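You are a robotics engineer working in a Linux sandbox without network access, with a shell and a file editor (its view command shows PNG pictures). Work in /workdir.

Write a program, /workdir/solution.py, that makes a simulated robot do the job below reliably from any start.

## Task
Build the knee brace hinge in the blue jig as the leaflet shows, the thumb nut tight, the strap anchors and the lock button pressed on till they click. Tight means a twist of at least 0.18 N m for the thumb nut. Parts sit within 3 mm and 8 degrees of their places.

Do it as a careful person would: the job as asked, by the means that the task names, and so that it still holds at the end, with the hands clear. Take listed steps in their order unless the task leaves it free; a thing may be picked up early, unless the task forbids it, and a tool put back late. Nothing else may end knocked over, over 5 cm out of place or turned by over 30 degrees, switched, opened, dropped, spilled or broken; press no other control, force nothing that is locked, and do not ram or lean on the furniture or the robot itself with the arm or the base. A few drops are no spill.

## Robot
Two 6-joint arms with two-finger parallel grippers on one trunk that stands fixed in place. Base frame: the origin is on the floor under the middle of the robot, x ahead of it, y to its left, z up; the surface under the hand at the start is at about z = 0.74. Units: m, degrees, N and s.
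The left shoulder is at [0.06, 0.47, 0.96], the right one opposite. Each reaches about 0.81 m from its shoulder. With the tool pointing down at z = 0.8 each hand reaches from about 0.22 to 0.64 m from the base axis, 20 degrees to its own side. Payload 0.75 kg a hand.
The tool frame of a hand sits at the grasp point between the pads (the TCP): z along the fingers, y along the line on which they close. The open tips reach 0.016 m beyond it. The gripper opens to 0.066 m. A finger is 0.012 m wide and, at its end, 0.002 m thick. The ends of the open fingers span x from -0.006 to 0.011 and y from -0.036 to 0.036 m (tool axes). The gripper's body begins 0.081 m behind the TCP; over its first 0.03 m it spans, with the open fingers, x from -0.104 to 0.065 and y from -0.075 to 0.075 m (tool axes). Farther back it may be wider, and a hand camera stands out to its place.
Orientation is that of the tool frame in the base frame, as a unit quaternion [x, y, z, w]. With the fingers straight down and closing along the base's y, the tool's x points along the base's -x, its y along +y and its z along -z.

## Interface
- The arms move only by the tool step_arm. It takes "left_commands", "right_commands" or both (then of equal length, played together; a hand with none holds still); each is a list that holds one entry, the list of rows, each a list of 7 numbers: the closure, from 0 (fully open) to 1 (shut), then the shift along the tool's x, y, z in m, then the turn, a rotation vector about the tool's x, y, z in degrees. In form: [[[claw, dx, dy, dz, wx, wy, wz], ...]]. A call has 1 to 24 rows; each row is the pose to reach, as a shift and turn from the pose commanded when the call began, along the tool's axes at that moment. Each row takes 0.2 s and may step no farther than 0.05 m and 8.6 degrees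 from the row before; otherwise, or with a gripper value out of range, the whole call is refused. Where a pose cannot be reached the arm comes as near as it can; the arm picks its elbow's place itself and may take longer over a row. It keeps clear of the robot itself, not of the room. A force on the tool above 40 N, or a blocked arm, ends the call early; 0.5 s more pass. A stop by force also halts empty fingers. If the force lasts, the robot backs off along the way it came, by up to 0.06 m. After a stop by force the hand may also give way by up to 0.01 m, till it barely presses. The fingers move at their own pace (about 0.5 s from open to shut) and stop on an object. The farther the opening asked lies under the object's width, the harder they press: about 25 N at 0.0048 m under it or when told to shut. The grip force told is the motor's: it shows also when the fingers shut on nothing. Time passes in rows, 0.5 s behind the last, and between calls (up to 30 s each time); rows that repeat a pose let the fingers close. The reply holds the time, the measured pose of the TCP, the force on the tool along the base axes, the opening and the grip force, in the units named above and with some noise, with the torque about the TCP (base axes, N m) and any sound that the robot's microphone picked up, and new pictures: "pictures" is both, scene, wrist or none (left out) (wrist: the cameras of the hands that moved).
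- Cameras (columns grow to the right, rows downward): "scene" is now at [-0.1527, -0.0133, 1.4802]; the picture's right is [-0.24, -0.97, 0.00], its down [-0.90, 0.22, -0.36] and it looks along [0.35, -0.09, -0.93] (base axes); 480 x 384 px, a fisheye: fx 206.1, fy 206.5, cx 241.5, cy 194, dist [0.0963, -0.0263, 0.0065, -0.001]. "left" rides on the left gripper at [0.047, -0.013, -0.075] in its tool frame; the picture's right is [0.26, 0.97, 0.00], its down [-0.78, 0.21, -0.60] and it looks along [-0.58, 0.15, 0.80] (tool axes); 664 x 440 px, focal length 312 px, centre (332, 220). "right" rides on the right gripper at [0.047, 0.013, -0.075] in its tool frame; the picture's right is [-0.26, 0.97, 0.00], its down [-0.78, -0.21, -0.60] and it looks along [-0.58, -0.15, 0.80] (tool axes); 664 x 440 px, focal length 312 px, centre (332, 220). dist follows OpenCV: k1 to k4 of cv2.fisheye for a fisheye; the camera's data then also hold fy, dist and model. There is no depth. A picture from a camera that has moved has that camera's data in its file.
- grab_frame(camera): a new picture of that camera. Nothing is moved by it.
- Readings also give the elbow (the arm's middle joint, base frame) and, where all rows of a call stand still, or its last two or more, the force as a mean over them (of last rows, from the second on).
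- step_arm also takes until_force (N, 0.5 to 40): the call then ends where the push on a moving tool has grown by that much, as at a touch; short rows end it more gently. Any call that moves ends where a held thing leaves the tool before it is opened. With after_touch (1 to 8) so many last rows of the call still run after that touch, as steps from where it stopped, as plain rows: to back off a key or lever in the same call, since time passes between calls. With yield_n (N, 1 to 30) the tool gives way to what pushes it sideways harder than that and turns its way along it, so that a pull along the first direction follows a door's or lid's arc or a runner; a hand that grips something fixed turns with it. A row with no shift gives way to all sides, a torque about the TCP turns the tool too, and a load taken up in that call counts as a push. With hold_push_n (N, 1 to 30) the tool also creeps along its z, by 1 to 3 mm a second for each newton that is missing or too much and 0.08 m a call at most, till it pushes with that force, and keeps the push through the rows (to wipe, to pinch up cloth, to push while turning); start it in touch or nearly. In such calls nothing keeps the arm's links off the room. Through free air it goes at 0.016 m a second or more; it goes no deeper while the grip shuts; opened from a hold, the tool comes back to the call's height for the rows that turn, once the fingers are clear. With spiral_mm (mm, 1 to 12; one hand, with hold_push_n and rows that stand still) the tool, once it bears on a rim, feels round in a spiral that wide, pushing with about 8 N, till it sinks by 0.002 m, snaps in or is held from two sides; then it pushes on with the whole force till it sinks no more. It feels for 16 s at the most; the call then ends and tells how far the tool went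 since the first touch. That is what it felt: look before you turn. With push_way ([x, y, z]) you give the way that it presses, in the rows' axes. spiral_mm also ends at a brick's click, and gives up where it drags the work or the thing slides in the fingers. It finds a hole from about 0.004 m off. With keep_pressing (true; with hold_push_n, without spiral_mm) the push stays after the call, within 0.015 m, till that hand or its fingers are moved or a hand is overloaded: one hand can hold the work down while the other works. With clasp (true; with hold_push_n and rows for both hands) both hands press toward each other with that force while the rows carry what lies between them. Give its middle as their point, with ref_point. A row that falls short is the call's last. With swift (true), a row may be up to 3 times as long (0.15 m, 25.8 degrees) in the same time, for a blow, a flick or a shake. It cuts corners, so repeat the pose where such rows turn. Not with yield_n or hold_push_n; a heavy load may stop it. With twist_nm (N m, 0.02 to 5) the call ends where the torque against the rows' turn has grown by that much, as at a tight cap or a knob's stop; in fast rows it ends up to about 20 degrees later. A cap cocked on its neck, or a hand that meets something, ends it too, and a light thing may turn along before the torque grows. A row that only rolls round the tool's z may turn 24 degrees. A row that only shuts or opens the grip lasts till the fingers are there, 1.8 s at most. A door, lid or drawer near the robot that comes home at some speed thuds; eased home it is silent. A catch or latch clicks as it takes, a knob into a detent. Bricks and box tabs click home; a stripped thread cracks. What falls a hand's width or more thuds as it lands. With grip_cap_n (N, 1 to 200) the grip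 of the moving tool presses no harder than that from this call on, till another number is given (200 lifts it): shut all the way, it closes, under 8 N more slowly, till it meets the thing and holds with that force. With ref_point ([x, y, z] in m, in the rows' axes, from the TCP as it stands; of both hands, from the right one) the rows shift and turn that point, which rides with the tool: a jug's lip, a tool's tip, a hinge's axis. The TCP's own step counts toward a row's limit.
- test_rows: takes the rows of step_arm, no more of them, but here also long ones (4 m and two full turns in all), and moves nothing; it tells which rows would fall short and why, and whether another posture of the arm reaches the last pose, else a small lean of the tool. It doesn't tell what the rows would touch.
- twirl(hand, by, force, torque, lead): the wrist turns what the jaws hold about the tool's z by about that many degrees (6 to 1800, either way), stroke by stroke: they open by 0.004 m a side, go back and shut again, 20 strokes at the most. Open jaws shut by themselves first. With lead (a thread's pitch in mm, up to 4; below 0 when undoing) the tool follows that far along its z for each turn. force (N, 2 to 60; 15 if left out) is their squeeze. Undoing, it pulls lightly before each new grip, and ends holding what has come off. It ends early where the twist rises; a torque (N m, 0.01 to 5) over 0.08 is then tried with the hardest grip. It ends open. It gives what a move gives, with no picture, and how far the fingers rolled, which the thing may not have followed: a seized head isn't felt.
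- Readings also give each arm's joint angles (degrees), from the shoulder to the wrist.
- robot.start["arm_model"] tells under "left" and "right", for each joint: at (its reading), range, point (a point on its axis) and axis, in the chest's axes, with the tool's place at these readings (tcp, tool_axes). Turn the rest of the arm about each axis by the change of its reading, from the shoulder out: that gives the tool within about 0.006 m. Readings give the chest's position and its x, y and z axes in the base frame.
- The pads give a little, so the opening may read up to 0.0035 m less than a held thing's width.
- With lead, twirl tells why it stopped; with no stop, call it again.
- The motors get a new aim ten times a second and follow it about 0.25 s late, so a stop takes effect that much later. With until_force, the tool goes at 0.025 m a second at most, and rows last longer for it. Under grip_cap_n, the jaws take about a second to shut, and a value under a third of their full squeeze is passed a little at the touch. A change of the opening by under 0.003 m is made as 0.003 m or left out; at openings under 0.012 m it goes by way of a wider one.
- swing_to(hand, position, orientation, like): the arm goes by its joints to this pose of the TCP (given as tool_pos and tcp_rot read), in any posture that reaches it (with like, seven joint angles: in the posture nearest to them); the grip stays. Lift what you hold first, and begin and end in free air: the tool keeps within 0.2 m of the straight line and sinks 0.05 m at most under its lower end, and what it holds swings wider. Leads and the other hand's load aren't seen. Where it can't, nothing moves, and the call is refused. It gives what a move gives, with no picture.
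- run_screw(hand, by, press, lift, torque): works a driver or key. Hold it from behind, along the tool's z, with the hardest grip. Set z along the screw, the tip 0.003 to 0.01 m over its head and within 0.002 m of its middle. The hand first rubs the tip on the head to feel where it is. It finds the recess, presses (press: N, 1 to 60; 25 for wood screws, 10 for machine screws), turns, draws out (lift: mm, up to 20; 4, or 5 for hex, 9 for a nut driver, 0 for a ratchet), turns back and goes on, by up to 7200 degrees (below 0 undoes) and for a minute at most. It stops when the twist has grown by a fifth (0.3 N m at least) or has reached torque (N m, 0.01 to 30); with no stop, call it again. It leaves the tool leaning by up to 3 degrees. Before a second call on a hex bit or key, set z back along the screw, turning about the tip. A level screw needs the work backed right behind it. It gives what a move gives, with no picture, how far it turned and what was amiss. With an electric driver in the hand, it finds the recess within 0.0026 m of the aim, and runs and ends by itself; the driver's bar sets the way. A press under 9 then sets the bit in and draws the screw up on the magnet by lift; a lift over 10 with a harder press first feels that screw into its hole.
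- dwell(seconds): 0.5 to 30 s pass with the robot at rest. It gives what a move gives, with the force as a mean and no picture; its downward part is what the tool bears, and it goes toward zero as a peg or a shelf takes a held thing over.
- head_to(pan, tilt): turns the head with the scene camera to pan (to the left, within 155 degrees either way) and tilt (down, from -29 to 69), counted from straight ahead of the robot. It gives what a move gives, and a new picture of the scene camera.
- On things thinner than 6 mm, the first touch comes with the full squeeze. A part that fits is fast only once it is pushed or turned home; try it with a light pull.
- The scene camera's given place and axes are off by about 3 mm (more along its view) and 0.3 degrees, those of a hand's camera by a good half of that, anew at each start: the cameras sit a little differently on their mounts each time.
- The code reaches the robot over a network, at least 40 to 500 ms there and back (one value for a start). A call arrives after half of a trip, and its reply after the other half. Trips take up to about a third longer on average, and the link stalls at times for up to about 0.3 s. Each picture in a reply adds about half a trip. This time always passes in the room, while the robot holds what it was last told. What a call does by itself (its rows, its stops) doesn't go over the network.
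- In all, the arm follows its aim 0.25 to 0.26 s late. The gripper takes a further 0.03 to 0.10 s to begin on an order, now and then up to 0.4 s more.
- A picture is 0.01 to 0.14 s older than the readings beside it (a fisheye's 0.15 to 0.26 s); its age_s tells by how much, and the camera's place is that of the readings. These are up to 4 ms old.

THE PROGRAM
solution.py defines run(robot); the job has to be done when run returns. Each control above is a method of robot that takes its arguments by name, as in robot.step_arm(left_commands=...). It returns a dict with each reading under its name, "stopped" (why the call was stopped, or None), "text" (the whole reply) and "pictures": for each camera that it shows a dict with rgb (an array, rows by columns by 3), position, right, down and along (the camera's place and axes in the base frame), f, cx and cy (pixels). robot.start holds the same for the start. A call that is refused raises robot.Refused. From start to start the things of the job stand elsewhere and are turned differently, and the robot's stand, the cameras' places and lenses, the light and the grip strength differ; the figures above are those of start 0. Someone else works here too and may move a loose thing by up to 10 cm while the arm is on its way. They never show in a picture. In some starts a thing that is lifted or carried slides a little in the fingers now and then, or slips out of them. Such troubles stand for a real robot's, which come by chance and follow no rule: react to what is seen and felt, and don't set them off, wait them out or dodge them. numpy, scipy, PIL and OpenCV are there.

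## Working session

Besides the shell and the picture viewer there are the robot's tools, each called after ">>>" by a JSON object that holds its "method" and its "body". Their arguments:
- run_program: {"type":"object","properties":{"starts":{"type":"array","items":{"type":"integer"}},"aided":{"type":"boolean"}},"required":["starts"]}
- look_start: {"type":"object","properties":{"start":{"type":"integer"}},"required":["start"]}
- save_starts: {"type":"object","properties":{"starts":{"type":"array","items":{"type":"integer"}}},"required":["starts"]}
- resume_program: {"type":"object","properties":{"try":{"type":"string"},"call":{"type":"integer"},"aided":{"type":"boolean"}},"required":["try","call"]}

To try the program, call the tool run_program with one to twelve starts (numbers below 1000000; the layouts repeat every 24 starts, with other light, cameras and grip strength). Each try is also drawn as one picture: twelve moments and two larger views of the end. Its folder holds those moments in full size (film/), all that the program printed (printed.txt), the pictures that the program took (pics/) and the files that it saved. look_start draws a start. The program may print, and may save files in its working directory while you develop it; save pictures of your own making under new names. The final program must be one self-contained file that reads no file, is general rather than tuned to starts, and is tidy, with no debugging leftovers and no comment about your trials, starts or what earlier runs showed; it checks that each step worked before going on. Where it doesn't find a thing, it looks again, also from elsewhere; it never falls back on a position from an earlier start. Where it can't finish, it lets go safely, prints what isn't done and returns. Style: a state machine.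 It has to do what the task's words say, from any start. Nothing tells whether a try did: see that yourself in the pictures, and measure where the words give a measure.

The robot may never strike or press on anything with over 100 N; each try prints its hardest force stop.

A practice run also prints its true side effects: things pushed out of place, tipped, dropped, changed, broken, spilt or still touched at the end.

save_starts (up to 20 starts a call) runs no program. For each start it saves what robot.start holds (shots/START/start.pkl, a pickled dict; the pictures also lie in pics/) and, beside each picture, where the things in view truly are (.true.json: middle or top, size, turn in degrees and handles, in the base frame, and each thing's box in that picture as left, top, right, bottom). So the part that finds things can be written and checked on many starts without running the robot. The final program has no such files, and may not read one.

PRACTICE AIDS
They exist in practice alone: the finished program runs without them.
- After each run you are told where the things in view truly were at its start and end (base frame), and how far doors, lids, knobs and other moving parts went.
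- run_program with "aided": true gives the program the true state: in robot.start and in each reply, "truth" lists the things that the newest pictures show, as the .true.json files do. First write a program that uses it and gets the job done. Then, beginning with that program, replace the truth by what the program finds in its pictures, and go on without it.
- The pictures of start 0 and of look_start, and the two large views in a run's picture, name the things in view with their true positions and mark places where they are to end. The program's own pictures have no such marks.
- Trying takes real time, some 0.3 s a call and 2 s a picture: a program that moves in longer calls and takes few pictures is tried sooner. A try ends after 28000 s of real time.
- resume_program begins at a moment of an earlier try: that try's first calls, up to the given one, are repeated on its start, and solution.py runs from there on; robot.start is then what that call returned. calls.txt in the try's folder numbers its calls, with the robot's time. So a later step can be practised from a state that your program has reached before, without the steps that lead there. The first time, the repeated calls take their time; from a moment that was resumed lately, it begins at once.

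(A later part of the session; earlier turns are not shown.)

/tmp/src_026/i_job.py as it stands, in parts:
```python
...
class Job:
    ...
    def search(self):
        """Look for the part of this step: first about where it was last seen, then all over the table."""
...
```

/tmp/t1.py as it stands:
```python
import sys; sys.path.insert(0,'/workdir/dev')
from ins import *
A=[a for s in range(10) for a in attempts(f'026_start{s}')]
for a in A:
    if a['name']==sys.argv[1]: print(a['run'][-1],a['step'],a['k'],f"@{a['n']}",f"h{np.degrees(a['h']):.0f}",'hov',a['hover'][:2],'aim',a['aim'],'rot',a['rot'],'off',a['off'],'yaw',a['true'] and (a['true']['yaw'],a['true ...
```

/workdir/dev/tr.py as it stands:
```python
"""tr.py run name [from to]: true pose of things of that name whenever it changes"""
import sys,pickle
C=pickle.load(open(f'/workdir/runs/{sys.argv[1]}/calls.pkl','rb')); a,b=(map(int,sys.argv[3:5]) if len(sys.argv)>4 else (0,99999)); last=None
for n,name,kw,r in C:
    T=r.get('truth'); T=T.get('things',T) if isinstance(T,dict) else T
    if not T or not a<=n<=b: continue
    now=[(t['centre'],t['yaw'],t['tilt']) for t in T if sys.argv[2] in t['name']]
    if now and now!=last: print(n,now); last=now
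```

```bash
cd /workdir; python3 dev/brief.py 026_start7 026_start9 | cut -c1-600; cat dev/held.py; cat dev/rp.py; cat dev/fake.py
```

```text
# 026_start7
 0   90s @0 | cuff L t23 d0.0 hGhhhE sits[ 0.7 -0.2 -0.1] t0.3 y0.1
 1   35s @55 | cuff L t7 d0.0 hGhhE sits[ 0.2 -0.1 -0. ] t0.3 y0.1
 2   39s @84 | cuff R t27 d0.0 hGhhE sits[ 0.3 0. -0.1] t0.7 y0.2
 3   34s @111 | cuff R t11 d0.0 hGhhE sits[ 1.4 0.8 -0. ] t0.3 y0.0
 4   41s @138 | pad L t39 d6.2 hGhhE sits[0.8 0.4 0.1] t0.5 y0.0
 5   49s @165 | hub L t43 d0.0 hG !left@173 RECOVER@173 SEARCH@175 | hub L t47 d0.0 hGhEE sits[ 0.7 0.6 -0.2] t0.2 y0.2
 6  318s @199 | washer L t39 d6.0 hGhhEEhhEEhhhEhEEhhhhhEhhhhhEhhhhhEhh RECOVER@381 SEARCH@383 GIVE_UP@435 WITHDRAW@435 REPORT@436
# 026_start9
 0   66s @0 | cuff L t15 d0.0 hGhEhE sits[ 1.6 -0.4 -0.1] t0.1 y0.4
 1   31s @48 | cuff L t7 d0.0 hGhE sits[ 0.7 0.2 -0. ] t0.2 y0.1
 2   41s @72 | cuff R t27 d0.0 hGhhE sits[ 0.1 -0.1 -0. ] t0.7 y0.0
 3   38s @101 | cuff R t11 d0.0 hGhhE sits[1.5 0.6 0.1] t0.4 y0.2
 4   36s @132 | pad L t43 d7.0 hGhE sits[0.6 0.1 0. ] t0.4 y0.0
 5   37s @156 | hub L t43 d0.0 hGhEE sits[-0. 1.1 -0.1] t0.2 y1.1
 6   36s @182 | washer L t39 d6.0 hGhhEE sits[0.4 0.5 0.3] t0.1 y0.0
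 7   39s @211 | thigh bar L t35 d1.5 hGhhEE sits[-0.1 0. 0.1] t0.1 y0.2
 8   29s @244 | washer L t39 d5.9 hGhEE sits[-0.1 -0.1 0.2] t0.1 y0.0
 9   79s @266 | calf bar R t43 d2.9 hGhhEEhhhhEhEE sits[ 0. 0.3 -0. ] t0.3 y0.2
10  149s @330 | washer L t39 d5.9 hGhEhE SET_DOWN@364h | washer L t39 d6.4  SEARCH@378 SEARCH@381 GIVE_UP@422 WITHDRAW@422 REPORT@423
"""held.py helpers: the job's state at the last hover look of first attempts"""
import sys,re
exec(open('/workdir/dev/rp.py').read().split("if __name__")[0])
np.set_printoptions(precision=2)
class Stop(Exception): pass
def at_hover(r,f):
    os.makedirs('/tmp/rp',exist_ok=True); os.chdir('/tmp/rp')
    rob=Recorder(Replay(r,int(os.path.basename(f).split('_')[0]))); job,state,DEV['n']=load_snapshot(f,rob); DEV.update(out=None,calls=[])
    shots=[]; old=Scene.photograph
    def photo(self,arm):
        s=old(self,arm); shots.append(s)
        if len(shots)==2: raise Stop
        return s
    Scene.photograph=photo
    try: job.place()
    except Stop: pass
    finally: Scene.photograph=old
    return job,shots[-1]
def cases_of(name,runs):
    out=[]
    for r in runs:
        for f in [f for f in snaps(r) if f.endswith('_place.pkl')]:
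            job=load_snapshot(f,None)[0]
            if job.step.name==name: out.append(at_hover(r,f))
    return out
def show(job,shot,solids,place,sc=5,box=(400,400),at=None):
    arm=job.plan.arm
    im=cv2.resize(np.clip(shot.image[...,::-1]*215,0,255).astype(np.uint8),None,fx=sc,fy=sc,interpolation=cv2.INTER_CUBIC)
    fing=[(s,inverse(arm.camera.local)@p) for s,p in arm.fingers()]+[([prism('table',oblong(3000,3000),900,910,False)],np.eye(4))]
    view=inverse(arm.camera.world())
    e=Sketch(shot,[(solids,place)]+[(t.kind.solids,view@t.world()) for t in job.scene.standing()]+fing).edges(2)
    for p in shot.project(apply(place,e.point)): cv2.circle(im,tuple(np.rint(((p+.5)*sc-.5)*16).astype(int)),14,(0,0,255),-1,cv2.LINE_AA,4)
    c=(shot.project(place[:3,3] if at is None else apply(place,at))*sc).astype(int); im=np.pad(im,((box[1],)*2,(box[0],)*2,(0,0)))
    return im[c[1]:c[1]+2*box[1],c[0]:c[0]+2*box[0]][::-1,::-1]
def refit(job,shot,solids):
    arm,part=job.plan.arm,job.part; place,cov=job.scene.belief.expect(arm.camera,part)
    ax=both_halves(arm.camera.world()[:3,:3].T@part.outer()[:3,:3])
    fit=job.scene.fit(arm,shot,solids,place,2*cov+0.3*ax@part.play@ax.T,part)
    R=rot_z(-heading_of(arm.tool.world()))@arm.camera.world()[:3,:3]
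    return fit,np.r_[both_halves(R)@gap(fit.place,place)/([MM]*3+[DEG]*3),fit.support]
def from_pick(r,f,count=4,kinds={}):
    os.makedirs('/tmp/rp',exist_ok=True); os.chdir('/tmp/rp'); keep=dict(KINDS); KINDS.update(kinds)
    rob=Recorder(Replay(r,int(os.path.basename(f).split('_')[0]))); job,state,DEV['n']=load_snapshot(f,rob); DEV.update(out=None,calls=[])
    rob=rob.robot; C=list(rob.C); arm=job.plan.arm; part=job.part; sup=[]; old=Scene.fit
    def fit(self,arm,shot,solids,start,prior,thing=None,steady=False):
        r=old(self,arm,shot,solids,start,prior,thing,steady)
        if thing is part: sup.append((r.support,r.count))
        return r
    Scene.fit=fit; held=False; looks=0; out=[]
    for n,name,kw,rep in C:
        if name=='step_arm':
            h='left' if 'left_commands' in kw else 'right'; job.arms[h].read(rep)
            if 'grip_cap_n' in kw and not held:
                held=True; plan=job.plan; part.local = part.local @ yawed(plan.skew); part.hand_over(arm.tool); part.play = in_fingers(part, (2.5, 1.5, 2.5), 5 * DEG)
                part.loosen(in_fingers(part, (0.4, 1.5, 0.4), 0.7 * DEG) + part.play * abs(plan.skew) * 3)
                across = lever(GRIP_POINT - inverse(plan.hold)[:3, 3])[1] / (0.3 * MM)
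                job.scene.belief.absorb(arm.tool, part, Fit(inverse(plan.hold), np.outer(across, across), np.zeros(6), 1, 1))
        elif name=='grab_frame':
            rob.C=[(n,name,kw,rep)]; sup.clear()
            job.scene.look(arm,*(job.guides() if held else []),part); out.append(sup[0]); looks+=held
            if looks==2: break
    Scene.fit=old; KINDS.update(keep)
    miss=rot_z(-heading_of(arm.tool.world()))@(part.world()-job.seat())[:3,3]/MM
    return np.r_[miss,np.array(out[:2]+out[-2:]).T.ravel()]
def picks_of(name,runs):
    return [(r,f) for r in runs for f in snaps(r) if f.endswith('_pick.pkl') and (j:=load_snapshot(f,None)[0]).step.name==name and j.stopover is None]
"""offline replay helpers"""
exec(open('/workdir/dev/lib.py').read())
exec(open('/workdir/dev/z_dev.py').read().replace("def run(robot)","def dev_run(robot)"))
def rundir(r): return glob.glob(f'/workdir/runs/{r}*')[0]
def calls_of(r):
    d=rundir(r); C=pickle.load(open(d+'/calls.pkl','rb')); pics=[f for f in sorted(glob.glob(d+'/pics/*.png'),key=lambda f:int(os.path.basename(f).split('_')[0])) if not os.path.basename(f).startswith('000')]
    need=[p for n,name,kw,rep in C for p in rep['pictures'].values()]
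    for p,f in zip(need,pics[len(pics)-len(need):] if C[0][0]>1 else pics): p['file']=f
    return C
def withrgb(rep):
    rep=dict(rep); rep['pictures']={c:dict(p,rgb=cv2.imread(p['file'])[...,::-1].copy()) for c,p in rep['pictures'].items()}; return rep
class Replay:
    class Refused(Exception): pass
    def __init__(s,r,after=0):
        s.C=[c for c in calls_of(r) if c[0]>after]; s.start=None
    def __getattr__(s,name):
        def call(**kw):
            while s.C:
                n,nm,k,rep=s.C.pop(0)
                if nm==name and k.keys()==kw.keys() and k.get('camera')==kw.get('camera'): DEV['n']=n-1; return withrgb(rep)
            raise StopIteration
        return call
def snaps(r): return sorted(glob.glob(rundir(r)+'/snap/*.pkl'),key=os.path.getmtime)
def replay(r,snap,stop=99,out='/tmp/rp'):
    """snap: file name prefix such as 003_survey"""
    os.makedirs(out,exist_ok=True); f=[f for f in snaps(r) if os.path.basename(f).startswith(snap)][0]; os.chdir(out)
    rob=Recorder(Replay(r,int(os.path.basename(f).split('_')[0]))); job,state,DEV['n']=load_snapshot(f,rob); DEV.update(stop=stop,out=None,calls=[])
    try: job.run(getattr(job,state))
    except StopIteration: pass
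    flush_overlay(); return job
if __name__=='__main__':
    os.system('rm -rf /tmp/rp'); replay(sys.argv[1],sys.argv[2],int(sys.argv[3]) if len(sys.argv)>3 else 99); print(open('/tmp/rp/log.txt').read())
"""fake.py start [chance of a stop] : dry run of the state logic on an ideal robot, without pictures"""
exec(open('/workdir/dev/lib.py').read())
exec(open('/workdir/dev/z_dev.py').read().replace("def run(robot)","def dev_run(robot)"))
s=int(sys.argv[1]); P=float(sys.argv[2]) if len(sys.argv)>2 else 0; rng=np.random.default_rng(s)
FX=pickle.load(open('/workdir/dev/fixtures.pkl','rb'))
NM={'padded cuff':'cuff','round knee pad':'pad','hinge hub':'hub','thumb nut':'nut','lock button':'button','strap anchor':'anchor'}
class Ideal:
    class Refused(Exception): pass
    def __init__(s,start):
        s.start=start; s.t=0; s.state={k:v for k,v in start.items() if k.startswith(('left','right'))}; s.cmd={}; s.turned=0
        s.q={h:joints_for(h,pose(start[h+'_tool_pos'],Rotation.from_quat(start[h+'_tcp_rot']).as_matrix())) for h in HANDS}
    def settle(s,h):
        qc=joints_for(h,s.cmd[h]); v=Slack(h); c=qc+v.terms(qc,np.zeros(6))@v.values; band=(v.terms(qc,-np.ones(6))-v.terms(qc,np.zeros(6)))@v.values
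        s.q[h]=np.clip(s.q[h],c-band,c+band); q=s.q[h]/DEG
        if q[4]<8 or abs(q[3])>172 or abs(q[5])>172 or q[1]>81.5 or q[2]<12: say(f'!!!! posture {h} {q.round()}')
    def reply(s,**k):
        for h in HANDS:
            T=forward(h,s.q[h])[0]; s.state.update({h+'_tool_pos':T[:3,3].tolist(),h+'_tcp_rot':Rotation.from_matrix(T[:3,:3]).as_quat().tolist(),h+'_joint angles':np.insert((s.q[h]-JOINT_ZERO)/DEG,2,0).tolist()})
        return dict(s.state,t=s.t,text=k.get('text',''),stopped=k.get('stopped'),pictures={})
    def swing_to(s,hand,position,orientation,like):
        s.cmd[hand]=pose(position,Rotation.from_quat(orientation).as_matrix()); s.settle(hand); return s.reply()
    def step_arm(s,**kw):
        h='left' if 'left_commands' in kw else 'right'; rows=np.array(kw[h+'_commands'][0]); base=s.cmd[h]; assert 1<=len(rows)<=24
        prev=np.eye(4)
        for r in rows:
            T=pose(r[1:4],turn(r[4:]*DEG)); g=gap(T,prev); assert norm(g[:3])<=.05 and norm(g[3:])<=8.6*DEG and 0<=r[0]<=1; prev=T
            s.cmd[h]=base@T; s.settle(h)
        if 'hold_push_n' in kw:
            s.cmd[h]=s.cmd[h]@pose(np.array(kw['push_way'])*(creep_length(len(rows)) if kw['hold_push_n']<10 else .002)); s.settle(h)
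        s.t+=.5+.2*len(rows); op=(1-rows[-1,0])*FULL_OPENING
        if rows[-1,0]==1: op=s.state[h+'_opening'] if s.state[h+'_opening']==0 else .035 if job.state in('screw',) else job.plan.width-.001
        s.state[h+'_opening']=op; s.state[h+'_ft_torque']=[0,0,0]; s.state[h+'_force']=[0,0,0]
        if job.state=='screw' and rows[-1,0]==1:
            if job.height()>-.0072: job.part.local=raised(job.part.local,-.0003)
            else: s.state[h+'_ft_torque']=[0,0,.6]
        if rng.random()<P:
            s.cmd[h]=forward(h,s.q[h])[0]
            if rng.random()<.5 and rows[-1,0]==1: s.state[h+'_opening']=0.
            return s.reply(stopped='fake stop')
        return s.reply(text='click' if kw.get('hold_push_n',0)>10 else '')
def look(sc,arm,*things): return [True]*len(things)
def stock(sc,arm,shot,wanted,floor=0):
    for t in sc.things: t.lost=False
class Sh: anchored=True
Scene.look=look; Scene.photograph=lambda *a:Sh(); Scene.take_stock=stock
os.makedirs('/tmp/fk',exist_ok=True); d=pickle.load(open(f'/workdir/shots/{s}/start.pkl','rb')); T=truth(s); os.chdir('/tmp/fk'); DEV['tmax']=1e9
job=Job(Recorder(Ideal(d))); sc=job.scene; c=np.eye(6)*1e-6
_LOG=LOG
def LOG(text,job=None,state=None,**k):
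    if job is not None: job.state=state.__name__; say(f'== {state.__name__} step {len(job.placed)}')
    else: _LOG(text,**k)
job.state='start'
for h,a in job.arms.items(): a.swing(resting_pose(h))
sc.jig=sc.add('jig',None,FX[s][0],c,c); sc.tray=sc.add('tray',None,FX[s][1],c,c)
for n,*at in TRAY_PLACES: sc.add(n,sc.tray,pose(np.array(at)*MM),c,c)
for t in T:
    if t['name'] in NM:
        Q=pose([*t['centre'][:2],.74],rot_z((t['yaw']+90)*DEG)); sc.add(NM[t['name']],None,Q@pose([-.0075*(t['name']=='hinge hub'),0,0]),c,c)
for k,n in enumerate(job.missing()): sc.add(n,None,pose([.56+.07*(k//2),.53*(-1 if n in('nut','button') or k%2 else 1),.74]),c,c)
job.run(job.survey); print('t',DEV['t'],'calls',DEV['n'],'upsets',job.upsets)
```

```bash
cd /workdir; python3 - <<'E'
import re,glob,collections,numpy as np
D=collections.defaultdict(list)
for d in sorted(glob.glob('runs/026_start*')):
    name=None;sup=None
    for l in open(d+'/log.txt'):
        m=re.search(r'plan (.*) (left|right) cost',l)
        if m: name=m[1]
        m=re.search(r'(left|right) '+str(name)+r' ([\d.]+) n(\d+)',l)
        if m: sup=float(m[2])
        m=re.search(r'entered (\d+) at ([-\d.]+) tilt ([\d.]+)',l)
        if m: D[name].append((float(m[2])-float(m[1]),float(m[3]),sup))
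for k,v in D.items():
    v=np.array(v); ok=v[:,0]<3.7
    print(k,len(v),'ok',ok.sum(),'tilts ok',np.sort(v[ok,1])[-8:],'supports ok',np.sort(v[ok,2])[:6],'| blocked tilts',np.sort(v[~ok,1])[-5:],np.sort(v[~ok,2])[:4])
E
```

```text
cuff 44 ok 40 tilts ok [0.5 0.5 0.5 0.5 0.6 0.6 0.7 0.8] supports ok [0.88 0.9  0.91 0.91 0.91 0.92] | blocked tilts [0.3 0.5 0.5 0.5] [0.89 0.94 0.94 0.97]
pad 12 ok 12 tilts ok [0.4 0.4 0.4 0.4 0.6 0.6 0.8 0.8] supports ok [0.76 0.85 0.86 0.87 0.89 0.92] | blocked tilts [] []
hub 21 ok 20 tilts ok [0.5 0.5 0.5 0.6 0.8 0.8 1.  1.9] supports ok [0.78 0.8  0.8  0.81 0.82 0.83] | blocked tilts [0.7] [0.9]
washer 81 ok 55 tilts ok [3.2 3.7 4.  4.7 5.3 6.3 6.4 8. ] supports ok [0.26 0.29 0.35 0.52 0.53 0.57] | blocked tilts [1.7 1.9 3.9 4.1 5.7] [0.26 0.29 0.3  0.32]
thigh bar 18 ok 18 tilts ok [0.4 0.4 0.5 0.6 0.6 0.7 0.8 1.1] supports ok [0.7  0.7  0.72 0.73 0.75 0.79] | blocked tilts [] []
calf bar 63 ok 32 tilts ok [0.8 0.9 1.2 1.5 1.7 2.2 2.5 4. ] supports ok [0.69 0.73 0.73 0.73 0.74 0.75] | blocked tilts [2.6 2.8 3.1 3.1 3.3] [0.49 0.7  0.7  0.71]
plate 16 ok 16 tilts ok [0.4 0.4 0.4 0.4 0.7 0.7 1.2 1.4] supports ok [0.72 0.73 0.75 0.76 0.76 0.76] | blocked tilts [] []
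green pin 17 ok 16 tilts ok [1.5 1.5 1.6 1.6 1.7 1.8 1.8 1.9] supports ok [0.46 0.48 0.55 0.57 0.66 0.67] | blocked tilts [0.6] [0.73]
red pin 16 ok 16 tilts ok [1.7 1.8 1.8 1.9 2.  2.2 2.2 2.4] supports ok [0.43 0.44 0.74 0.75 0.77 0.77] | blocked tilts [] []
nut 10 ok 8 tilts ok [0.1 0.1 0.2 0.3 0.3 0.4 0.6 0.7] supports ok [0.85 0.88 0.88 0.93 0.93 0.94] | blocked tilts [0.6 3. ] [0.94 0.97]
button 50 ok 8 tilts ok [0.1 0.2 0.2 0.3 0.4 0.4 0.5 3.1] supports ok [0.95 0.95 0.96 0.97 0.97 0.97] | blocked tilts [0.8 0.9 0.9 1.1 1.4] [0.94 0.95 0.95 0.96]
anchor 41 ok 32 tilts ok [0.4 0.4 0.5 0.5 0.5 0.6 0.7 0.7] supports ok [0.89 0.9  0.9  0.91 0.91 0.91] | blocked tilts [0.7 0.7 0.8 0.8 0.9] [0.82 0.94 0.94 0.95]
```

```bash
cd /workdir; for s in 0 1 2 3 4 5 6 7 8 9; do awk -v s=$s '/plan washer/{f=1; printf "\n%s: ", s} /plan [^w]/{f=0} f&&/ washer [01]\./{sup=$0; sub(/.* washer /,"",sup); split(sup,a," "); tt=$NF} f&&/entered/{x=$0; sub(/.*entered /,"",x); sub(/:.*/,"",x); printf "[%s s%s T%s] ", x, a[1], tt}' runs/026_start$s/log.txt; done | sed 's/ at /@/g; s/ tilt / t/g'; echo; python3 dev/tr.py 026_start7 washer 205 300 | cut -c1-200 | head -50
```

```text
0: [34@39.1 t0.3 s0.62 T1] [34@34.3 t0.4 s0.63 T2] [6@5.9 t1.3 s0.89 T2] 
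0: [27@32.5 t1.3 s0.68 T1] [27@32.4 t1.7 s0.68 T1] [27@32.4 t1.4 s0.64 T1] [27@32.1 t1.2 s0.66 T0] [27@27.1 t0.8 s0.76 T1] [6@7.4 t1.3 s0.87 T1] 
0: [20@25.4 t1.1 s0.68 T0] [20@25.2 t0.7 s0.64 T1] [20@19.2 t1.1 s0.80 T2] [7@6.7 t1.1 s0.72 T1] 
1: [34@34.9 t3.7 s0.67 T7] [6@5.9 t6.3 s0.94 T7] 
1: [27@32.5 t0.7 s0.63 T0] [27@28.0 t3.0 s0.69 T6] [6@6.0 t5.3 s0.78 T6] 
1: [20@18.2 t0.6 s0.76 T1] [6@6.3 t0.9 s0.62 T1] 
2: [34@38.5 t3.9 s0.85 T6] [34@36.4 t1.2 s0.61 T2] [6@5.5 t1.5 s0.81 T2] 
2: [27@25.9 t0.3 s0.92 T0] [6@7.1 t0.5 s0.83 T0] 
2: [20@25.7 t0.9 s0.81 T1] [20@21.1 t0.2 s0.83 T0] [6@7.3 t0.6 s0.73 T0] 
3: [34@34.4 t0.7 s0.52 T0] [6@7.3 t0.3 s0.91 T1] 
3: [27@24.9 t3.1 s0.86 T5] [6@7.7 t4.0 s0.65 T5] 
3: [20@18.5 t0.1 s0.84 T0] [6@5.2 t1.5 s0.77 T1] 
4: [34@39.5 t0.7 s0.81 T1] [34@34.6 t0.3 s0.83 T0] [6@6.4 t0.3 s0.94 T0] 
4: [27@27.6 t0.2 s0.85 T1] [6@7.1 t0.4 s0.78 T1] 
4: [20@25.6 t1.1 s0.79 T1] [20@17.3 t0.5 s0.83 T0] [6@5.3 t0.6 s0.59 T0] 
5: [34@32.5 t0.8 s0.81 T0] [6@5.8 t0.9 s0.93 T0] 
5: [27@25.6 t2.3 s0.90 T3] [6@6.4 t3.2 s0.74 T3] 
5: [20@25.6 t1.2 s0.71 T1] [20@11.8 t1.0 s0.57 T0] [6@5.8 t1.1 s0.65 T1] 
6: [34@34.2 t0.4 s0.78 T1] [6@5.8 t0.3 s0.92 T1] 
6: [27@27.2 t0.2 s0.81 T0] [6@6.9 t0.5 s0.76 T0] 
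6: [20@24.2 t4.1 s0.82 T6] [20@20.8 t4.7 s0.72 T1] [6@6.2 t8.0 s0.91 T1] 
7: [34@35.1 t0.4 s0.29 T44] [6@33.3 t0.7 s0.30 T43] [34@34.6 t0.2 s0.26 T43] [6@32.1 t0.6 s0.33 T41] [34@39.1 t1.0 s0.26 T41] [34@33.8 t0.3 s0.35 T41] [6@31.6 t0.4 s0.36 T42] [34@48.8 t0.9 s0.29 T39] [34@48.2 t0.7 s0.32 T41] [34@47.2 t0.9 s0.46 T42] 
8: [34@40.2 t1.1 s0.72 T2] [34@39.4 t0.2 s0.66 T1] [34@35.8 t2.5 s0.53 T1] [6@7.3 t6.4 s0.75 T1] 
8: [27@26.1 t0.3 s0.86 T0] [6@5.9 t0.8 s0.82 T0] 
8: [20@24.6 t1.9 s0.77 T3] [20@20.1 t0.3 s0.76 T0] [6@6.5 t0.8 s0.78 T0] 
9: [34@35.1 t0.6 s0.71 T1] [6@7.1 t1.0 s0.94 T1] 
9: [27@27.3 t1.0 s0.80 T1] [6@6.3 t0.6 s0.73 T1] 
9: [20@25.4 t1.3 s0.87 T2] [20@24.7 t5.7 s0.91 T8] 
9: 
205 [([0.435, -0.029, 0.759], -89.0, 0), ([0.436, -0.089, 0.759], -89.0, 0)]
207 [([0.435, -0.029, 0.759], -89.0, 0), ([0.436, -0.089, 0.76], -89.0, 0)]
208 [([0.435, -0.029, 0.759], -89.0, 0), ([0.436, -0.09, 0.791], -89.0, 0)]
209 [([0.435, -0.029, 0.759], -89.0, 0), ([0.57, 0.029, 0.832], -50.0, 0)]
210 [([0.57, 0.029, 0.832], -50.0, 0)]
211 [([0.595, 0.011, 0.814], -50.0, 1)]
213 [([0.595, 0.01, 0.815], -50.0, 0)]
214 [([0.595, 0.008, 0.812], -50.0, 0)]
215 [([0.594, 0.009, 0.81], -50.0, 0)]
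216 [([0.596, 0.008, 0.82], -50.0, 0)]
217 [([0.595, 0.009, 0.814], -50.0, 0)]
218 [([0.594, 0.009, 0.81], -50.0, 0)]
219 [([0.595, 0.008, 0.808], -51.0, 5)]
220 [([0.595, 0.008, 0.807], -54.0, 21)]
221 [([0.594, 0.008, 0.806], -56.0, 30)]
222 [([0.594, 0.009, 0.805], -64.0, 44)]
224 [([0.594, 0.009, 0.805], -67.0, 41)]
225 [([0.594, 0.009, 0.805], -69.0, 43)]
227 [([0.595, 0.008, 0.83], -69.0, 43)]
228 [([0.57, 0.029, 0.838], -69.0, 43)]
230 [([0.594, 0.009, 0.823], -70.0, 43)]
232 [([0.594, 0.009, 0.82], -70.0, 43)]
233 [([0.593, 0.009, 0.816], -70.0, 43)]
234 [([0.592, 0.01, 0.813], -70.0, 43)]
235 [([0.595, 0.008, 0.824], -69.0, 43)]
236 [([0.594, 0.009, 0.82], -69.0, 43)]
237 [([0.593, 0.01, 0.814], -70.0, 43)]
238 [([0.593, 0.01, 0.813], -70.0, 43)]
239 [([0.593, 0.009, 0.806], -70.0, 43)]
241 [([0.593, 0.009, 0.805], -69.0, 42)]
242 [([0.593, 0.009, 0.805], -69.0, 41)]
244 [([0.594, 0.008, 0.826], -69.0, 41)]
245 [([0.569, 0.03, 0.835], -69.0, 42)]
246 [([0.569, 0.031, 0.835], -69.0, 42)]
247 [([0.592, 0.009, 0.827], -69.0, 41)]
249 [([0.592, 0.01, 0.824], -69.0, 42)]
250 [([0.591, 0.011, 0.819], -69.0, 42)]
251 [([0.591, 0.01, 0.818], -69.0, 41)]
252 [([0.591, 0.01, 0.814], -69.0, 41)]
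253 [([0.592, 0.011, 0.821], -70.0, 42)]
255 [([0.592, 0.011, 0.819], -69.0, 42)]
256 [([0.591, 0.011, 0.816], -69.0, 41)]
257 [([0.591, 0.011, 0.814], -69.0, 41)]
258 [([0.592, 0.01, 0.812], -69.0, 41)]
259 [([0.592, 0.009, 0.812], -69.0, 41)]
260 [([0.592, 0.009, 0.811], -69.0, 41)]
261 [([0.593, 0.009, 0.828], -69.0, 41)]
262 [([0.568, 0.031, 0.836], -69.0, 41)]
264 [([0.595, 0.007, 0.826], -69.0, 41)]
266 [([0.593, 0.009, 0.818], -69.0, 42)]
```

```bash
cd /workdir; cat dev/ins.py; python3 /tmp/t1.py washer | cut -c1-200; python3 /tmp/t1.py "calf bar" | cut -c1-200
```

```text
"""ins.py run... : every insertion attempt"""
import sys,re,glob,pickle,numpy as np,collections
from scipy.spatial.transform import Rotation
np.set_printoptions(suppress=True,precision=1,linewidth=200)
KEY={'pad':'knee pad','hub':'hinge hub','washer':'washer','plate':'angle plate','nut':'thumb nut','button':'lock button','anchor':'strap anchor','cuff':'padded cuff','thigh bar':'thigh bar','calf bar':'calf bar','green pin':'green stop','red pin':'red stop'}
SEARCH=((0, 0), (-0.5, 0), (-1.8, 0), (1.3, 0), (-0.3, 1.4), (-0.3, -1.4), (-3, 0), (0, 0))
def things(r,name):
    T=r.get('truth'); T=T.get('things',T) if isinstance(T,dict) else T
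    return [t for t in T or [] if KEY[name] in t['name']]
def attempts(run):
    C={n:r for n,_,_,r in pickle.load(open(f'/workdir/runs/{run}/calls.pkl','rb'))}
    out=[];cur=[];state=None;prev=''
    for l in open(f'/workdir/runs/{run}/log.txt'):
        m=re.match(r'\[\s*(\d+)\s+([\d.]+)\] (.*)',l)
        if not m: continue
        n,s=int(m[1]),m[3]
        miss=re.search(r'miss \[(.*?)\] \[(.*?)\] F \[(.*?)\]',s)
        if miss: mm,rot,F=(np.array(g.split(),float) for g in miss.groups())
        if s.startswith('== '):
            state=s.split()[1]; step=int(s.split()[3])
            if state=='place': k=0
            if state=='next_step': 
                for a in cur: a['final']=final
                out+=cur; cur=[]
        elif s.startswith('plan'): p=s.split(); i=p.index('cost'); name=' '.join(p[1:i-1]); hand=p[i-1]
        elif state=='place' and s.startswith(('  glide','  hover')):
            g=(n,mm,F,rot); prev='g'
            if s.startswith('  hover'): hov=mm
        elif state=='place' and s.startswith('  sink') and prev=='g':
            r=C[g[0]]; R=Rotation.from_quat(r[hand+'_tcp_rot']).as_matrix(); h=np.arctan2(-R[1,0],-R[0,0]); T=things(r,name)
            t=min(T,key=lambda t:np.linalg.norm(np.subtract(t['centre'],r[hand+'_tool_pos']))) if T else None
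            cur.append(dict(run=run,step=step,name=name,hand=hand,k=k,n=g[0],miss=g[1],rot=g[3],hover=hov,h=h,true=t,stages=[],sinks=[mm])); k+=1; prev='s'
        elif state=='place' and s.startswith('  sink'): cur[-1]['sinks'].append(mm)
        elif state=='place' and s.startswith('  entered') and cur: cur[-1]['stages'].append((float(s.split()[1]),float(s.split()[3])))
        elif s.startswith('sits'):
            T=things(C[n],name); final=min(T,key=lambda t:np.linalg.norm(np.subtract(t['centre'],C[max(m for m in C if m<n and hand+'_tool_pos' in C[m])][hand+'_tool_pos'])*[1,1,0.3]+[0,0,0])) if T else None
    for a in out:
        a['ok1']=a['stages'][0][1]<a['stages'][0][0]+2.8; a['ok']=all(b<h+2.8 for h,b in a['stages'])
        if a['true'] and a['final']:
            d=np.subtract(a['true']['centre'],a['final']['centre'])*1000; c,s=np.cos(a['h']),np.sin(a['h']); a['off']=np.array([c*d[0]+s*d[1],-s*d[0]+c*d[1]]); a['xy']=d[:2]
        else: a['off']=np.array([np.nan]*2)
        a['aim']=a['miss'][:2]+SEARCH[a['k']]
    return out
if __name__=='__main__':
    A=[a for run in sys.argv[1:] for a in attempts(run)]
    for name in KEY:
        B=[a for a in A if a['name']==name and np.linalg.norm(a['off'])<6]
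        if not B: continue
        bias=np.array([a['off']-a['aim'] for a in B])
        print(f"{name:10s} n{len(B):3d} first ok {np.mean([a['ok'] for a in B if a['k']==0]):.2f} all ok {np.mean([a['ok'] for a in B]):.2f} true-believed",bias.mean(0),'sd',bias.std(0))
        for key in ('aim','off'):
            print('      ',key,'  '.join(f"{x:+.1f}:{sum(a['ok1'] for a in B if round(a[key][0]*2)/2==x)}/{sum(1 for a in B if round(a[key][0]*2)/2==x)}" for x in np.arange(-3,3.1,.5) if any(round(a[key][0]*2)/2==x for a in B)))
0 6 0 @240 h-44 hov [0.4 2.9] aim [ 0.5 -1.2] rot [-0.4 -0.4  0.3] off [ 0.7 -2.1] yaw (-59.0, 0) [(34.0, 39.1)] end [ 3.  -1.6  5.1] 
0 6 1 @252 h-44 hov [3.9 2.5] aim [-0.8 -0.4] rot [-0.2 -0.2  0.3] off [-0.  -1.4] yaw (-60.0, 2) [(34.0, 34.3), (6.0, 5.9)] end [-1.4 -0.3 -0.3] OK
0 8 0 @318 h-44 hov [-2.8  2.4] aim [ 0.6 -0.3] rot [ 0.  -0.2  0. ] off [ 2.1 -0.7] yaw (-106.0, 0) [(27.0, 32.5)] end [ 2.9 -0.3  5.8] 
0 8 1 @342 h-45 hov [-0.7  3.5] aim [-0.4 -0.2] rot [ 0.2 -0.4  0.1] off [-0.7 -0.7] yaw (-106.0, 1) [(27.0, 32.4)] end [ 2.3 -0.5  5.8] 
0 8 2 @365 h-45 hov [2.4 1.7] aim [-1.3  2.3] rot [ 0.2 -0.1  0.2] off [-1.4  1.4] yaw (-108.0, 0) [(27.0, 32.4)] end [2.3 1.8 5.8] 
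0 8 3 @378 h-45 hov [-1.3  3.9] aim [1.1 0.4] rot [ 0.2  0.1 -0.4] off [0. 0.] yaw (-108.0, 1) [(27.0, 32.1)] end [3.  0.2 5.3] 
0 8 4 @391 h-44 hov [-0.9  3. ] aim [-0.4  1.7] rot [0.2 0.2 0.3] off [-2.1  0.7] yaw (-107.0, 1) [(27.0, 27.1), (6.0, 7.4)] end [ 2.7 -0.8  0.7] OK
0 10 0 @694 h-45 hov [2.  2.9] aim [ 3.2 -0.3] rot [-0.1 -0.9  0.2] off [ 5.7 -0. ] yaw (-42.0, 1) [(20.0, 25.4)] end [ 4.8 -0.7  5.3] 
0 10 1 @720 h-44 hov [0.6 0.9] aim [2.2 0.2] rot [-0.1 -0.4 -0.2] off [ 4.2 -0.1] yaw (-43.0, 1) [(20.0, 25.2)] end [ 4.9 -0.2  5.4] 
0 10 2 @731 h-45 hov [3.3 1.9] aim [-1.8  0.5] rot [ 0.5  0.3 -0.7] off [0. 0.] yaw (-43.0, 2) [(20.0, 19.2), (7.0, 6.7)] end [ 0.2 -0.4  0. ] OK
1 6 0 @222 h-45 hov [2. 2.] aim [-0.4  0.4] rot [0.  0.3 0.3] off [0.  1.4] yaw (-50.0, 1) [(34.0, 34.9), (6.0, 5.9)] end [-0.6 -0.5  0.2] OK
1 8 0 @288 h-45 hov [0.3 1.1] aim [ 0.1 -0.1] rot [ 0.2 -0.1  0.2] off [1.4 0. ] yaw (-50.0, 0) [(27.0, 32.5)] end [ 1.6 -0.3  5.6] 
1 8 1 @300 h-45 hov [1.5 2.6] aim [-0.7 -0.2] rot [0.4 0.  0.1] off [ 1.4 -0. ] yaw (-51.0, 2) [(27.0, 28.0), (6.0, 6.0)] end [-0.3 -0.5 -0.3] OK
1 10 0 @379 h-45 hov [0.3 3.3] aim [0.1 0.6] rot [0.2 0.1 0.1] off [0.7 0.7] yaw (-43.0, 1) [(20.0, 18.2), (6.0, 6.3)] end [-0.4  0.1  0. ] OK
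2 6 0 @190 h-38 hov [ 1.4 -2.4] aim [0.1 0. ] rot [-0.   0.1 -0.2] off [0. 0.] yaw (-63.0, 1) [(34.0, 38.5)] end [1.4 0.3 3.6] 
2 6 1 @201 h-37 hov [ 2.4 -1.1] aim [-0.3 -0.5] rot [-0.3 -0.1  0.2] off [-0.2 -1.4] yaw (-63.0, 2) [(34.0, 36.4), (6.0, 5.5)] end [-0.2  0.8  2. ] OK
2 8 0 @258 h-37 hov [ 1. -3.] aim [-0.1 -0.2] rot [-0.1  0.  -0.2] off [-0.8 -0.6] yaw (-107.0, 0) [(27.0, 25.9), (6.0, 7.1)] end [ 0.2 -0.   0.4] OK
2 10 0 @559 h-38 hov [ 2.2 -0.2] aim [0.  0.1] rot [-0.  -0.2  0.2] off [0. 0.] yaw (-106.0, 0) [(20.0, 25.7)] end [1.5 0.1 5.3] 
2 10 1 @572 h-38 hov [ 1.5 -1.5] aim [0.1 0. ] rot [-0.3 -0.   0.1] off [ 0.6 -0.8] yaw (-107.0, 0) [(20.0, 21.1), (6.0, 7.3)] end [-0.4  0.3  0.8] OK
3 6 0 @207 h-36 hov [ 1.7 -0.2] aim [0.3 0.2] rot [-0.1 -0.2  0.2] off [ 0.6 -0.8] yaw (-65.0, 1) [(34.0, 34.4), (6.0, 7.3)] end [-0.7  0.   0.9] OK
3 8 0 @263 h-38 hov [ 1.1 -3.1] aim [ 0.  -0.5] rot [ 0.   0.5 -0.4] off [ 0.6 -0.8] yaw (-107.0, 0) [(27.0, 24.9), (6.0, 7.7)] end [-0.2  0.4  0.4] OK
3 10 0 @346 h-37 hov [ 1.7 -1.3] aim [-0.3  0. ] rot [-0.1  0.2 -0.1] off [ 1.4 -0.2] yaw (-114.0, 0) [(20.0, 18.5), (6.0, 5.2)] end [-0.7  0.5 -0.9] OK
4 6 0 @221 h-45 hov [1.6 3.4] aim [0.1 0.7] rot [ 0.2 -0.   0.1] off [2.1 0.7] yaw (-58.0, 0) [(34.0, 39.5)] end [1.4 0.  5.6] 
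4 6 1 @237 h-45 hov [3.3 2.1] aim [-0.8 -0.3] rot [0.  0.1 0.1] off [ 1.4 -0. ] yaw (-59.0, 0) [(34.0, 34.6), (6.0, 6.4)] end [-1.4 -0.3  0.3] OK
4 8 0 @291 h-45 hov [2.5 1.8] aim [ 0.  -0.1] rot [-0.2 -0.1  0.1] off [1.4 0. ] yaw (-106.0, 1) [(27.0, 27.6), (6.0, 7.1)] end [-1.  -0.1  0.3] OK
4 10 0 @374 h-45 hov [1.5 1.5] aim [0.1 0.3] rot [ 0.  -0.2  0. ] off [1.4 1.4] yaw (-106.0, 0) [(20.0, 25.6)] end [1.3 0.1 5.4] 
4 10 1 @389 h-45 hov [0.4 1.7] aim [-1.1 -0.2] rot [0.2 0.  0.1] off [0. 0.] yaw (-107.0, 0) [(20.0, 17.3), (6.0, 5.3)] end [-0.8 -0.5 -0.7] OK
5 6 0 @206 h-41 hov [ 1.6 -1.3] aim [-0.1  0.3] rot [-0.1 -0.1 -0.1] off [0.1 1.4] yaw (-62.0, 0) [(34.0, 32.5), (6.0, 5.8)] end [-1.   0.2 -0.3] OK
5 8 0 @265 h-40 hov [ 1.2 -2.3] aim [0.1 0.2] rot [-0.1  0.1 -0.2] off [ 2.8 -0.2] yaw (-107.0, 0) [(27.0, 25.6), (6.0, 6.4)] end [-1.7  0.3  0.3] OK
5 10 0 @344 h-41 hov [ 1.9 -0.4] aim [0.2 0. ] rot [ 0.  -0.  -0.2] off [ 2.1 -0.9] yaw (-107.0, 0) [(20.0, 25.6)] end [ 1.8 -0.2  5.7] 
5 10 1 @357 h-41 hov [ 0.4 -0.2] aim [-0.2  0. ] rot [-0.1  0.1 -0.2] off [ 2.1 -0.9] yaw (-107.0, 0) [(20.0, 11.8), (6.0, 5.8)] end [-1.5  0.5 -0.2] OK
6 6 0 @192 h-35 hov [ 0.8 -2.9] aim [-0.1  0.2] rot [ 0.   0.  -0.1] off [ 0.6 -0.8] yaw (-60.0, 0) [(34.0, 34.2), (6.0, 5.8)] end [-1.4  0.6 -0.6] OK
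6 8 0 @246 h-35 hov [ 1.8 -2. ] aim [ 0.  -0.3] rot [-0.   0.1 -0.2] off [ 1.1 -1.6] yaw (-106.0, 0) [(27.0, 27.2), (6.0, 6.9)] end [-0.2  0.1  0. ] OK
6 10 0 @370 h-34 hov [ 2.1 -1.4] aim [ 0.1 -0.2] rot [0.2 0.  0.1] off [ 1.4 -0.3] yaw (-138.0, 0) [(20.0, 24.2)] end [ 1.3 -0.1  4. ] 
6 10 1 @381 h-32 hov [-1.1 -1.8] aim [-0.6  0. ] rot [ 0.3  0.5 -0.1] off [0. 0.] yaw (-140.0, 1) [(20.0, 20.8), (6.0, 6.2)] end [0.5 0.1 1. ] OK
8 6 0 @239 h-38 hov [ 3.1 -0. ] aim [ 0.4 -0.3] rot [ 0.1  0.4 -0.1] off [2.2 0.4] yaw (-60.0, 2) [(34.0, 40.2)] end [ 1.6 -0.4  6.2] 
8 6 1 @263 h-37 hov [1.7 3. ] aim [-0.1 -0.1] rot [0.1 0.1 0.1] off [2.2 0.4] yaw (-60.0, 0) [(34.0, 39.4)] end [ 1.4 -0.7  4.9] 
8 6 2 @274 h-36 hov [1.3 2.1] aim [-1.8 -0.1] rot [0.3 0.1 0.1] off [0. 0.] yaw (-61.0, 1) [(34.0, 35.8), (6.0, 7.3)] end [-0.6 -0.6  1.8] OK
8 8 0 @341 h-38 hov [2.1 0.1] aim [-0.1 -0.1] rot [ 0.1 -0.1  0.1] off [0.8 0.6] yaw (-107.0, 0) [(27.0, 26.1), (6.0, 5.9)] end [-0.1 -0.3 -0.8] OK
8 10 0 @424 h-39 hov [1.7 0.9] aim [ 0.1 -0.1] rot [-0.2 -0.2  0.1] off [0. 0.] yaw (-73.0, 2) [(20.0, 24.6)] end [ 1.  -0.3  4.4] 
8 10 1 @437 h-42 hov [ 2.2 -0.4] aim [-0.4 -0.5] rot [ 0. -0. -0.] off [0. 0.] yaw (-72.0, 0) [(20.0, 20.1), (6.0, 6.5)] end [ 0.3 -0.2  0.2] OK
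9 6 0 @202 h-41 hov [1.4 1.7] aim [-0.3  0.5] rot [-0.1  0.2  0.1] off [0. 0.] yaw (-65.0, 1) [(34.0, 35.1), (6.0, 7.1)] end [-0.6 -0.1  0.8] OK
9 8 0 @258 h-41 hov [1.8 0.6] aim [0.2 0.3] rot [ 0.2 -0.5  0. ] off [2.3 2. ] yaw (-59.0, 0) [(27.0, 27.3), (6.0, 6.3)] end [-0.9  0.2  0.3] OK
0 9 0 @422 h95 hov [-1.7 -0.6] aim [ 0.7 -0.4] rot [-0.1  0.  -0.1] off [ 1.  -0.1] yaw (-91.0, 0) [(24.0, 30.7)] end [ 1.8 -0.8  0.9] 
0 9 1 @434 h95 hov [-2.6  2.1] aim [-0.7  0.3] rot [ 0.1  0.  -0.1] off [-0.8  2.1] yaw (-91.0, 0) [(24.0, 24.6), (2.0, 7.8)] end [ 1.7 -1.2  2.3] 
0 9 2 @449 h94 hov [-1.5  2.3] aim [-1.6  0.4] rot [-0.1  0.2  0.1] off [-2.9  1.2] yaw (-91.0, 1) [(24.0, 29.7)] end [ 2.1 -2.   5. ] 
0 9 3 @470 h93 hov [-0.2  1.9] aim [1.8 0.6] rot [ 0.2  0.3 -0.2] off [0.1 2. ] yaw (-91.0, 1) [(24.0, 29.5)] end [ 2.2 -0.6  0.7] 
0 9 4 @494 h93 hov [-1.6  3. ] aim [0.3 1.9] rot [-0.   0.  -0.1] off [-0.8  3.1] yaw (-91.0, 0) [(24.0, 24.4), (2.0, 7.0)] end [ 1.8 -2.7  1.6] 
0 9 5 @515 h93 hov [-1.2  1.9] aim [-0.4 -1.8] rot [ 0.  0. -0.] off [-1.  -0.9] yaw (-91.0, 0) [(24.0, 29.5)] end [ 1.9 -2.1  5. ] 
0 9 6 @533 h93 hov [-1.5  2.4] aim [-3.2 -0.2] rot [0.  0.  0.4] off [-4.   0.2] yaw (-90.0, 1) [(24.0, 30.0)] end [ 1.5 -3.5  5.8] 
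0 9 7 @552 h93 hov [-1.8  1.5] aim [-0.3 -0.2] rot [0.1 0.  0.2] off [-2.   0.1] yaw (-91.0, 0) [(24.0, 29.8)] end [ 1.7 -3.   3.8] 
0 9 0 @580 h95 hov [-0.9 -1.5] aim [-0.1 -0.5] rot [-0.1 -0.  -0.3] off [0.1 1. ] yaw (-91.0, 0) [(24.0, 29.5)] end [ 0.6 -0.   0.9] 
0 9 1 @601 h94 hov [-1.2  2.2] aim [-1.   0.2] rot [ 0.2 -0.  -0.2] off [-0.9  1.1] yaw (-91.0, 0) [(24.0, 29.8)] end [ 0.7 -0.8  5.1] 
0 9 2 @611 h94 hov [-0.9  3. ] aim [-1.6  0. ] rot [ 0.1  0.1 -0.2] off [-2.8  2.2] yaw (-91.0, 0) [(24.0, 30.2)] end [ 1.8 -1.8  3.6] 
0 9 3 @634 h95 hov [-1.   1.7] aim [ 0.9 -0.5] rot [-0.2  0.2  0.1] off [ 0. -0.] yaw (-91.0, 0) [(24.0, 29.9)] end [ 1.4 -2.7  4.5] 
0 9 4 @653 h94 hov [-0.4  1.8] aim [0.1 1.9] rot [ 0.1 -0.1  0.1] off [-0.8  2.1] yaw (-91.0, 0) [(24.0, 24.2), (2.0, 3.3)] end [ 0.8 -2.3  1. ] OK
1 9 0 @335 h82 hov [-2.8  0.3] aim [-0.4 -0.1] rot [-0.1 -0.4  0. ] off [-1.  -0.1] yaw (-89.0, 1) [(24.0, 23.8), (3.0, 2.0)] end [ 1.5  0.8 -1. ] OK
2 9 0 @285 h82 hov [-3.6  0.8] aim [-0.2 -0.5] rot [-0.2  0.1 -0. ] off [0. 0.] yaw (-89.0, 1) [(24.0, 29.7)] end [ 1.5 -0.8  4.5] 
2 9 1 @297 h83 hov [-3.   0.5] aim [-0.4  0.1] rot [ 0.1 -0.2  0.1] off [0. 0.] yaw (-89.0, 0) [(24.0, 25.0), (3.0, 16.4)] end [ 2.7 -1.4 14.1] 
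2 9 2 @311 h83 hov [-2.3  0.8] aim [-2.2 -0.3] rot [ 0.2  0.1 -0.1] off [-2.  -0.3] yaw (-89.0, 0) [(24.0, 23.6), (3.0, 13.0)] end [ 2.4 -1.7  9.9] 
2 9 3 @335 h82 hov [-2.4  2.2] aim [ 1.4 -0.4] rot [-0.1 -0.  -0.2] off [1.  0.1] yaw (-89.0, 1) [(24.0, 31.1)] end [ 1.4 -1.6  4.2] 
2 9 4 @348 h82 hov [-2.5  1.8] aim [-0.6  0.9] rot [-0.1  0.2 -0. ] off [-0.1  1. ] yaw (-89.0, 0) [(24.0, 27.6)] end [ 0.8 -1.8  0.3] 
2 9 5 @364 h82 hov [-2.   1.3] aim [-0.8 -1.1] rot [-0.1  0.3  0.1] off [-0.9 -1.1] yaw (-89.0, 0) [(24.0, 24.0), (3.0, 16.1)] end [ 1.3 -1.  12.6] 
2 9 6 @379 h82 hov [-3.   1.8] aim [-3.3 -0.4] rot [ 0.1 -0.2 -0.1] off [-4.  -0.5] yaw (-89.0, 0) [(24.0, 30.2)] end [ 1.4 -1.   0.9] 
2 9 7 @390 h82 hov [-2.4  1.3] aim [-0.2  0.3] rot [-0.1  0.1  0.1] off [-1.  -0.1] yaw (-89.0, 1) [(24.0, 23.7), (3.0, 13.6)] end [ 2.1 -2.4 12. ] 
2 9 0 @432 h84 hov [-3.1 -1.4] aim [ 0.2 -0.7] rot [-0.8  0.1  0.1] off [ 0.1 -1. ] yaw (-89.0, 1) [(24.0, 23.1), (2.0, 9.7)] end [ 1.2 -1.5 12. ] 
2 9 1 @446 h83 hov [-2.5 -0.4] aim [-0.3 -0.3] rot [-0.4  0.   0.1] off [ 0.1 -1. ] yaw (-89.0, 0) [(24.0, 24.3), (2.0, 10.3)] end [ 1.4 -1.  12.1] 
2 9 2 @481 h82 hov [-1.   1.5] aim [-1.9 -2. ] rot [-0.3 -0.1  0. ] off [-1.7 -2.2] yaw (-89.0, 0) [(24.0, 16.8), (2.0, 2.1)] end [ 1.5 -0.9  3.7] OK
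2 9 0 @520 h80 hov [-3.3  1.1] aim [0. 0.] rot [-0.   0.2 -0.1] off [-1.  -0.2] yaw (-89.0, 1) [(24.0, 30.8)] end [ 1.2 -1.4  2.8] 
2 9 1 @534 h80 hov [-2.5  0.6] aim [-0.5 -0.2] rot [-0.3  0.1  0. ] off [-1.  -0.2] yaw (-89.0, 1) [(24.0, 25.0), (0.0, 2.0)] end [1.3 0.  1. ] OK
3 9 0 @296 h93 hov [-0.6  2.2] aim [ 0.1 -0.2] rot [-0.  -0.2 -0.9] off [0.1 2. ] yaw (-89.0, 0) [(24.0, 29.7)] end [ 1.1 -1.1  1. ] 
3 9 1 @320 h92 hov [-3.9  1.1] aim [-0.9  0. ] rot [-0.2  0.1 -0. ] off [-1.  0.] yaw (-89.0, 0) [(24.0, 23.9), (2.0, 2.4)] end [ 0.7 -0.8  0.3] OK
4 9 0 @316 h90 hov [-1.7  1.7] aim [0.2 0.3] rot [-0.2 -0.1  0.2] off [3. 0.] yaw (-90.0, 1) [(24.0, 30.8)] end [ 1.8 -1.9  3.3] 
4 9 1 @334 h89 hov [-3.3  1. ] aim [-0.8 -0.5] rot [-0.2  0.2 -0. ] off [1. 0.] yaw (-90.0, 1) [(24.0, 23.9), (3.0, 15.5)] end [ 1.1 -1.4 10.6] 
4 9 2 @348 h89 hov [-3.3  1.3] aim [-2.2  0.3] rot [-0.2  0.  -0. ] off [-1.  1.] yaw (-90.0, 1) [(24.0, 24.3), (3.0, 3.7)] end [ 1.2 -1.2  0.2] OK
5 9 0 @292 h90 hov [-1.4 -2.1] aim [-0.2 -0.1] rot [-0.   0.1 -0.2] off [0. 0.] yaw (-90.0, 0) [(24.0, 30.1)] end [ 1.1 -0.2  0.8] 
5 9 1 @316 h90 hov [-1.7  1. ] aim [-1.6  0.7] rot [ 0.  -0.  -0.1] off [-2.  1.] yaw (-90.0, 0) [(24.0, 22.0), (3.0, 5.1)] end [ 0.2 -0.1  0.7] OK
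6 9 0 @279 h89 hov [-3.5  0.3] aim [-0.3 -0.2] rot [-0.   0.  -0.2] off [-0.  1.] yaw (-90.0, 0) [(24.0, 30.0)] end [ 0.6 -0.4  1.1] 
6 9 1 @305 h89 hov [-2.4  3.7] aim [-1.2 -0.3] rot [ 0.3 -0.1 -0. ] off [-1.  1.] yaw (-90.0, 0) [(24.0, 24.5), (4.0, 16.3)] end [ 0.8 -1.8 11.1] 
6 9 2 @343 h90 hov [-2.8  1.5] aim [-1.9  0.4] rot [ 0.2 -0.1  0.2] off [-2.  1.] yaw (-90.0, 0) [(24.0, 24.9), (4.0, 5.0)] end [ 1.2 -1.6  0.6] OK
8 9 0 @383 h93 hov [-0.   3.8] aim [1.1 1.6] rot [ 0.1 -0.1  0.3] off [ 1. -0.] yaw (-89.0, 0) [(24.0, 30.8)] end [1.9 0.8 1.9] 
8 9 1 @399 h92 hov [-0.8  1.1] aim [-0.3  0.3] rot [-0.   0.2  0.2] off [ 0. -0.] yaw (-89.0, 1) [(24.0, 23.3), (2.0, 4.2)] end [0.1 1.1 0.8] OK
9 9 0 @284 h92 hov [-0.8 -1.3] aim [-0.3 -0.1] rot [-0.1 -0.2  0. ] off [ 1. -1.] yaw (-90.0, 0) [(24.0, 23.9), (3.0, 16.5)] end [ 0.3 -1.2 12.8] 
9 9 1 @307 h92 hov [-0.1 -0.2] aim [-0.3 -0.3] rot [-0.   0.3  0.1] off [ 0.9 -2. ] yaw (-90.0, 1) [(24.0, 29.4)] end [ 0.9 -0.9  1.5] 
9 9 2 @319 h92 hov [ 0.3 -0.8] aim [-1.5  0.2] rot [-0.2 -0.1 -0.3] off [-1.  0.] yaw (-90.0, 2) [(24.0, 18.5), (3.0, 4.6)] end [0.6 0.6 1. ] OK
```

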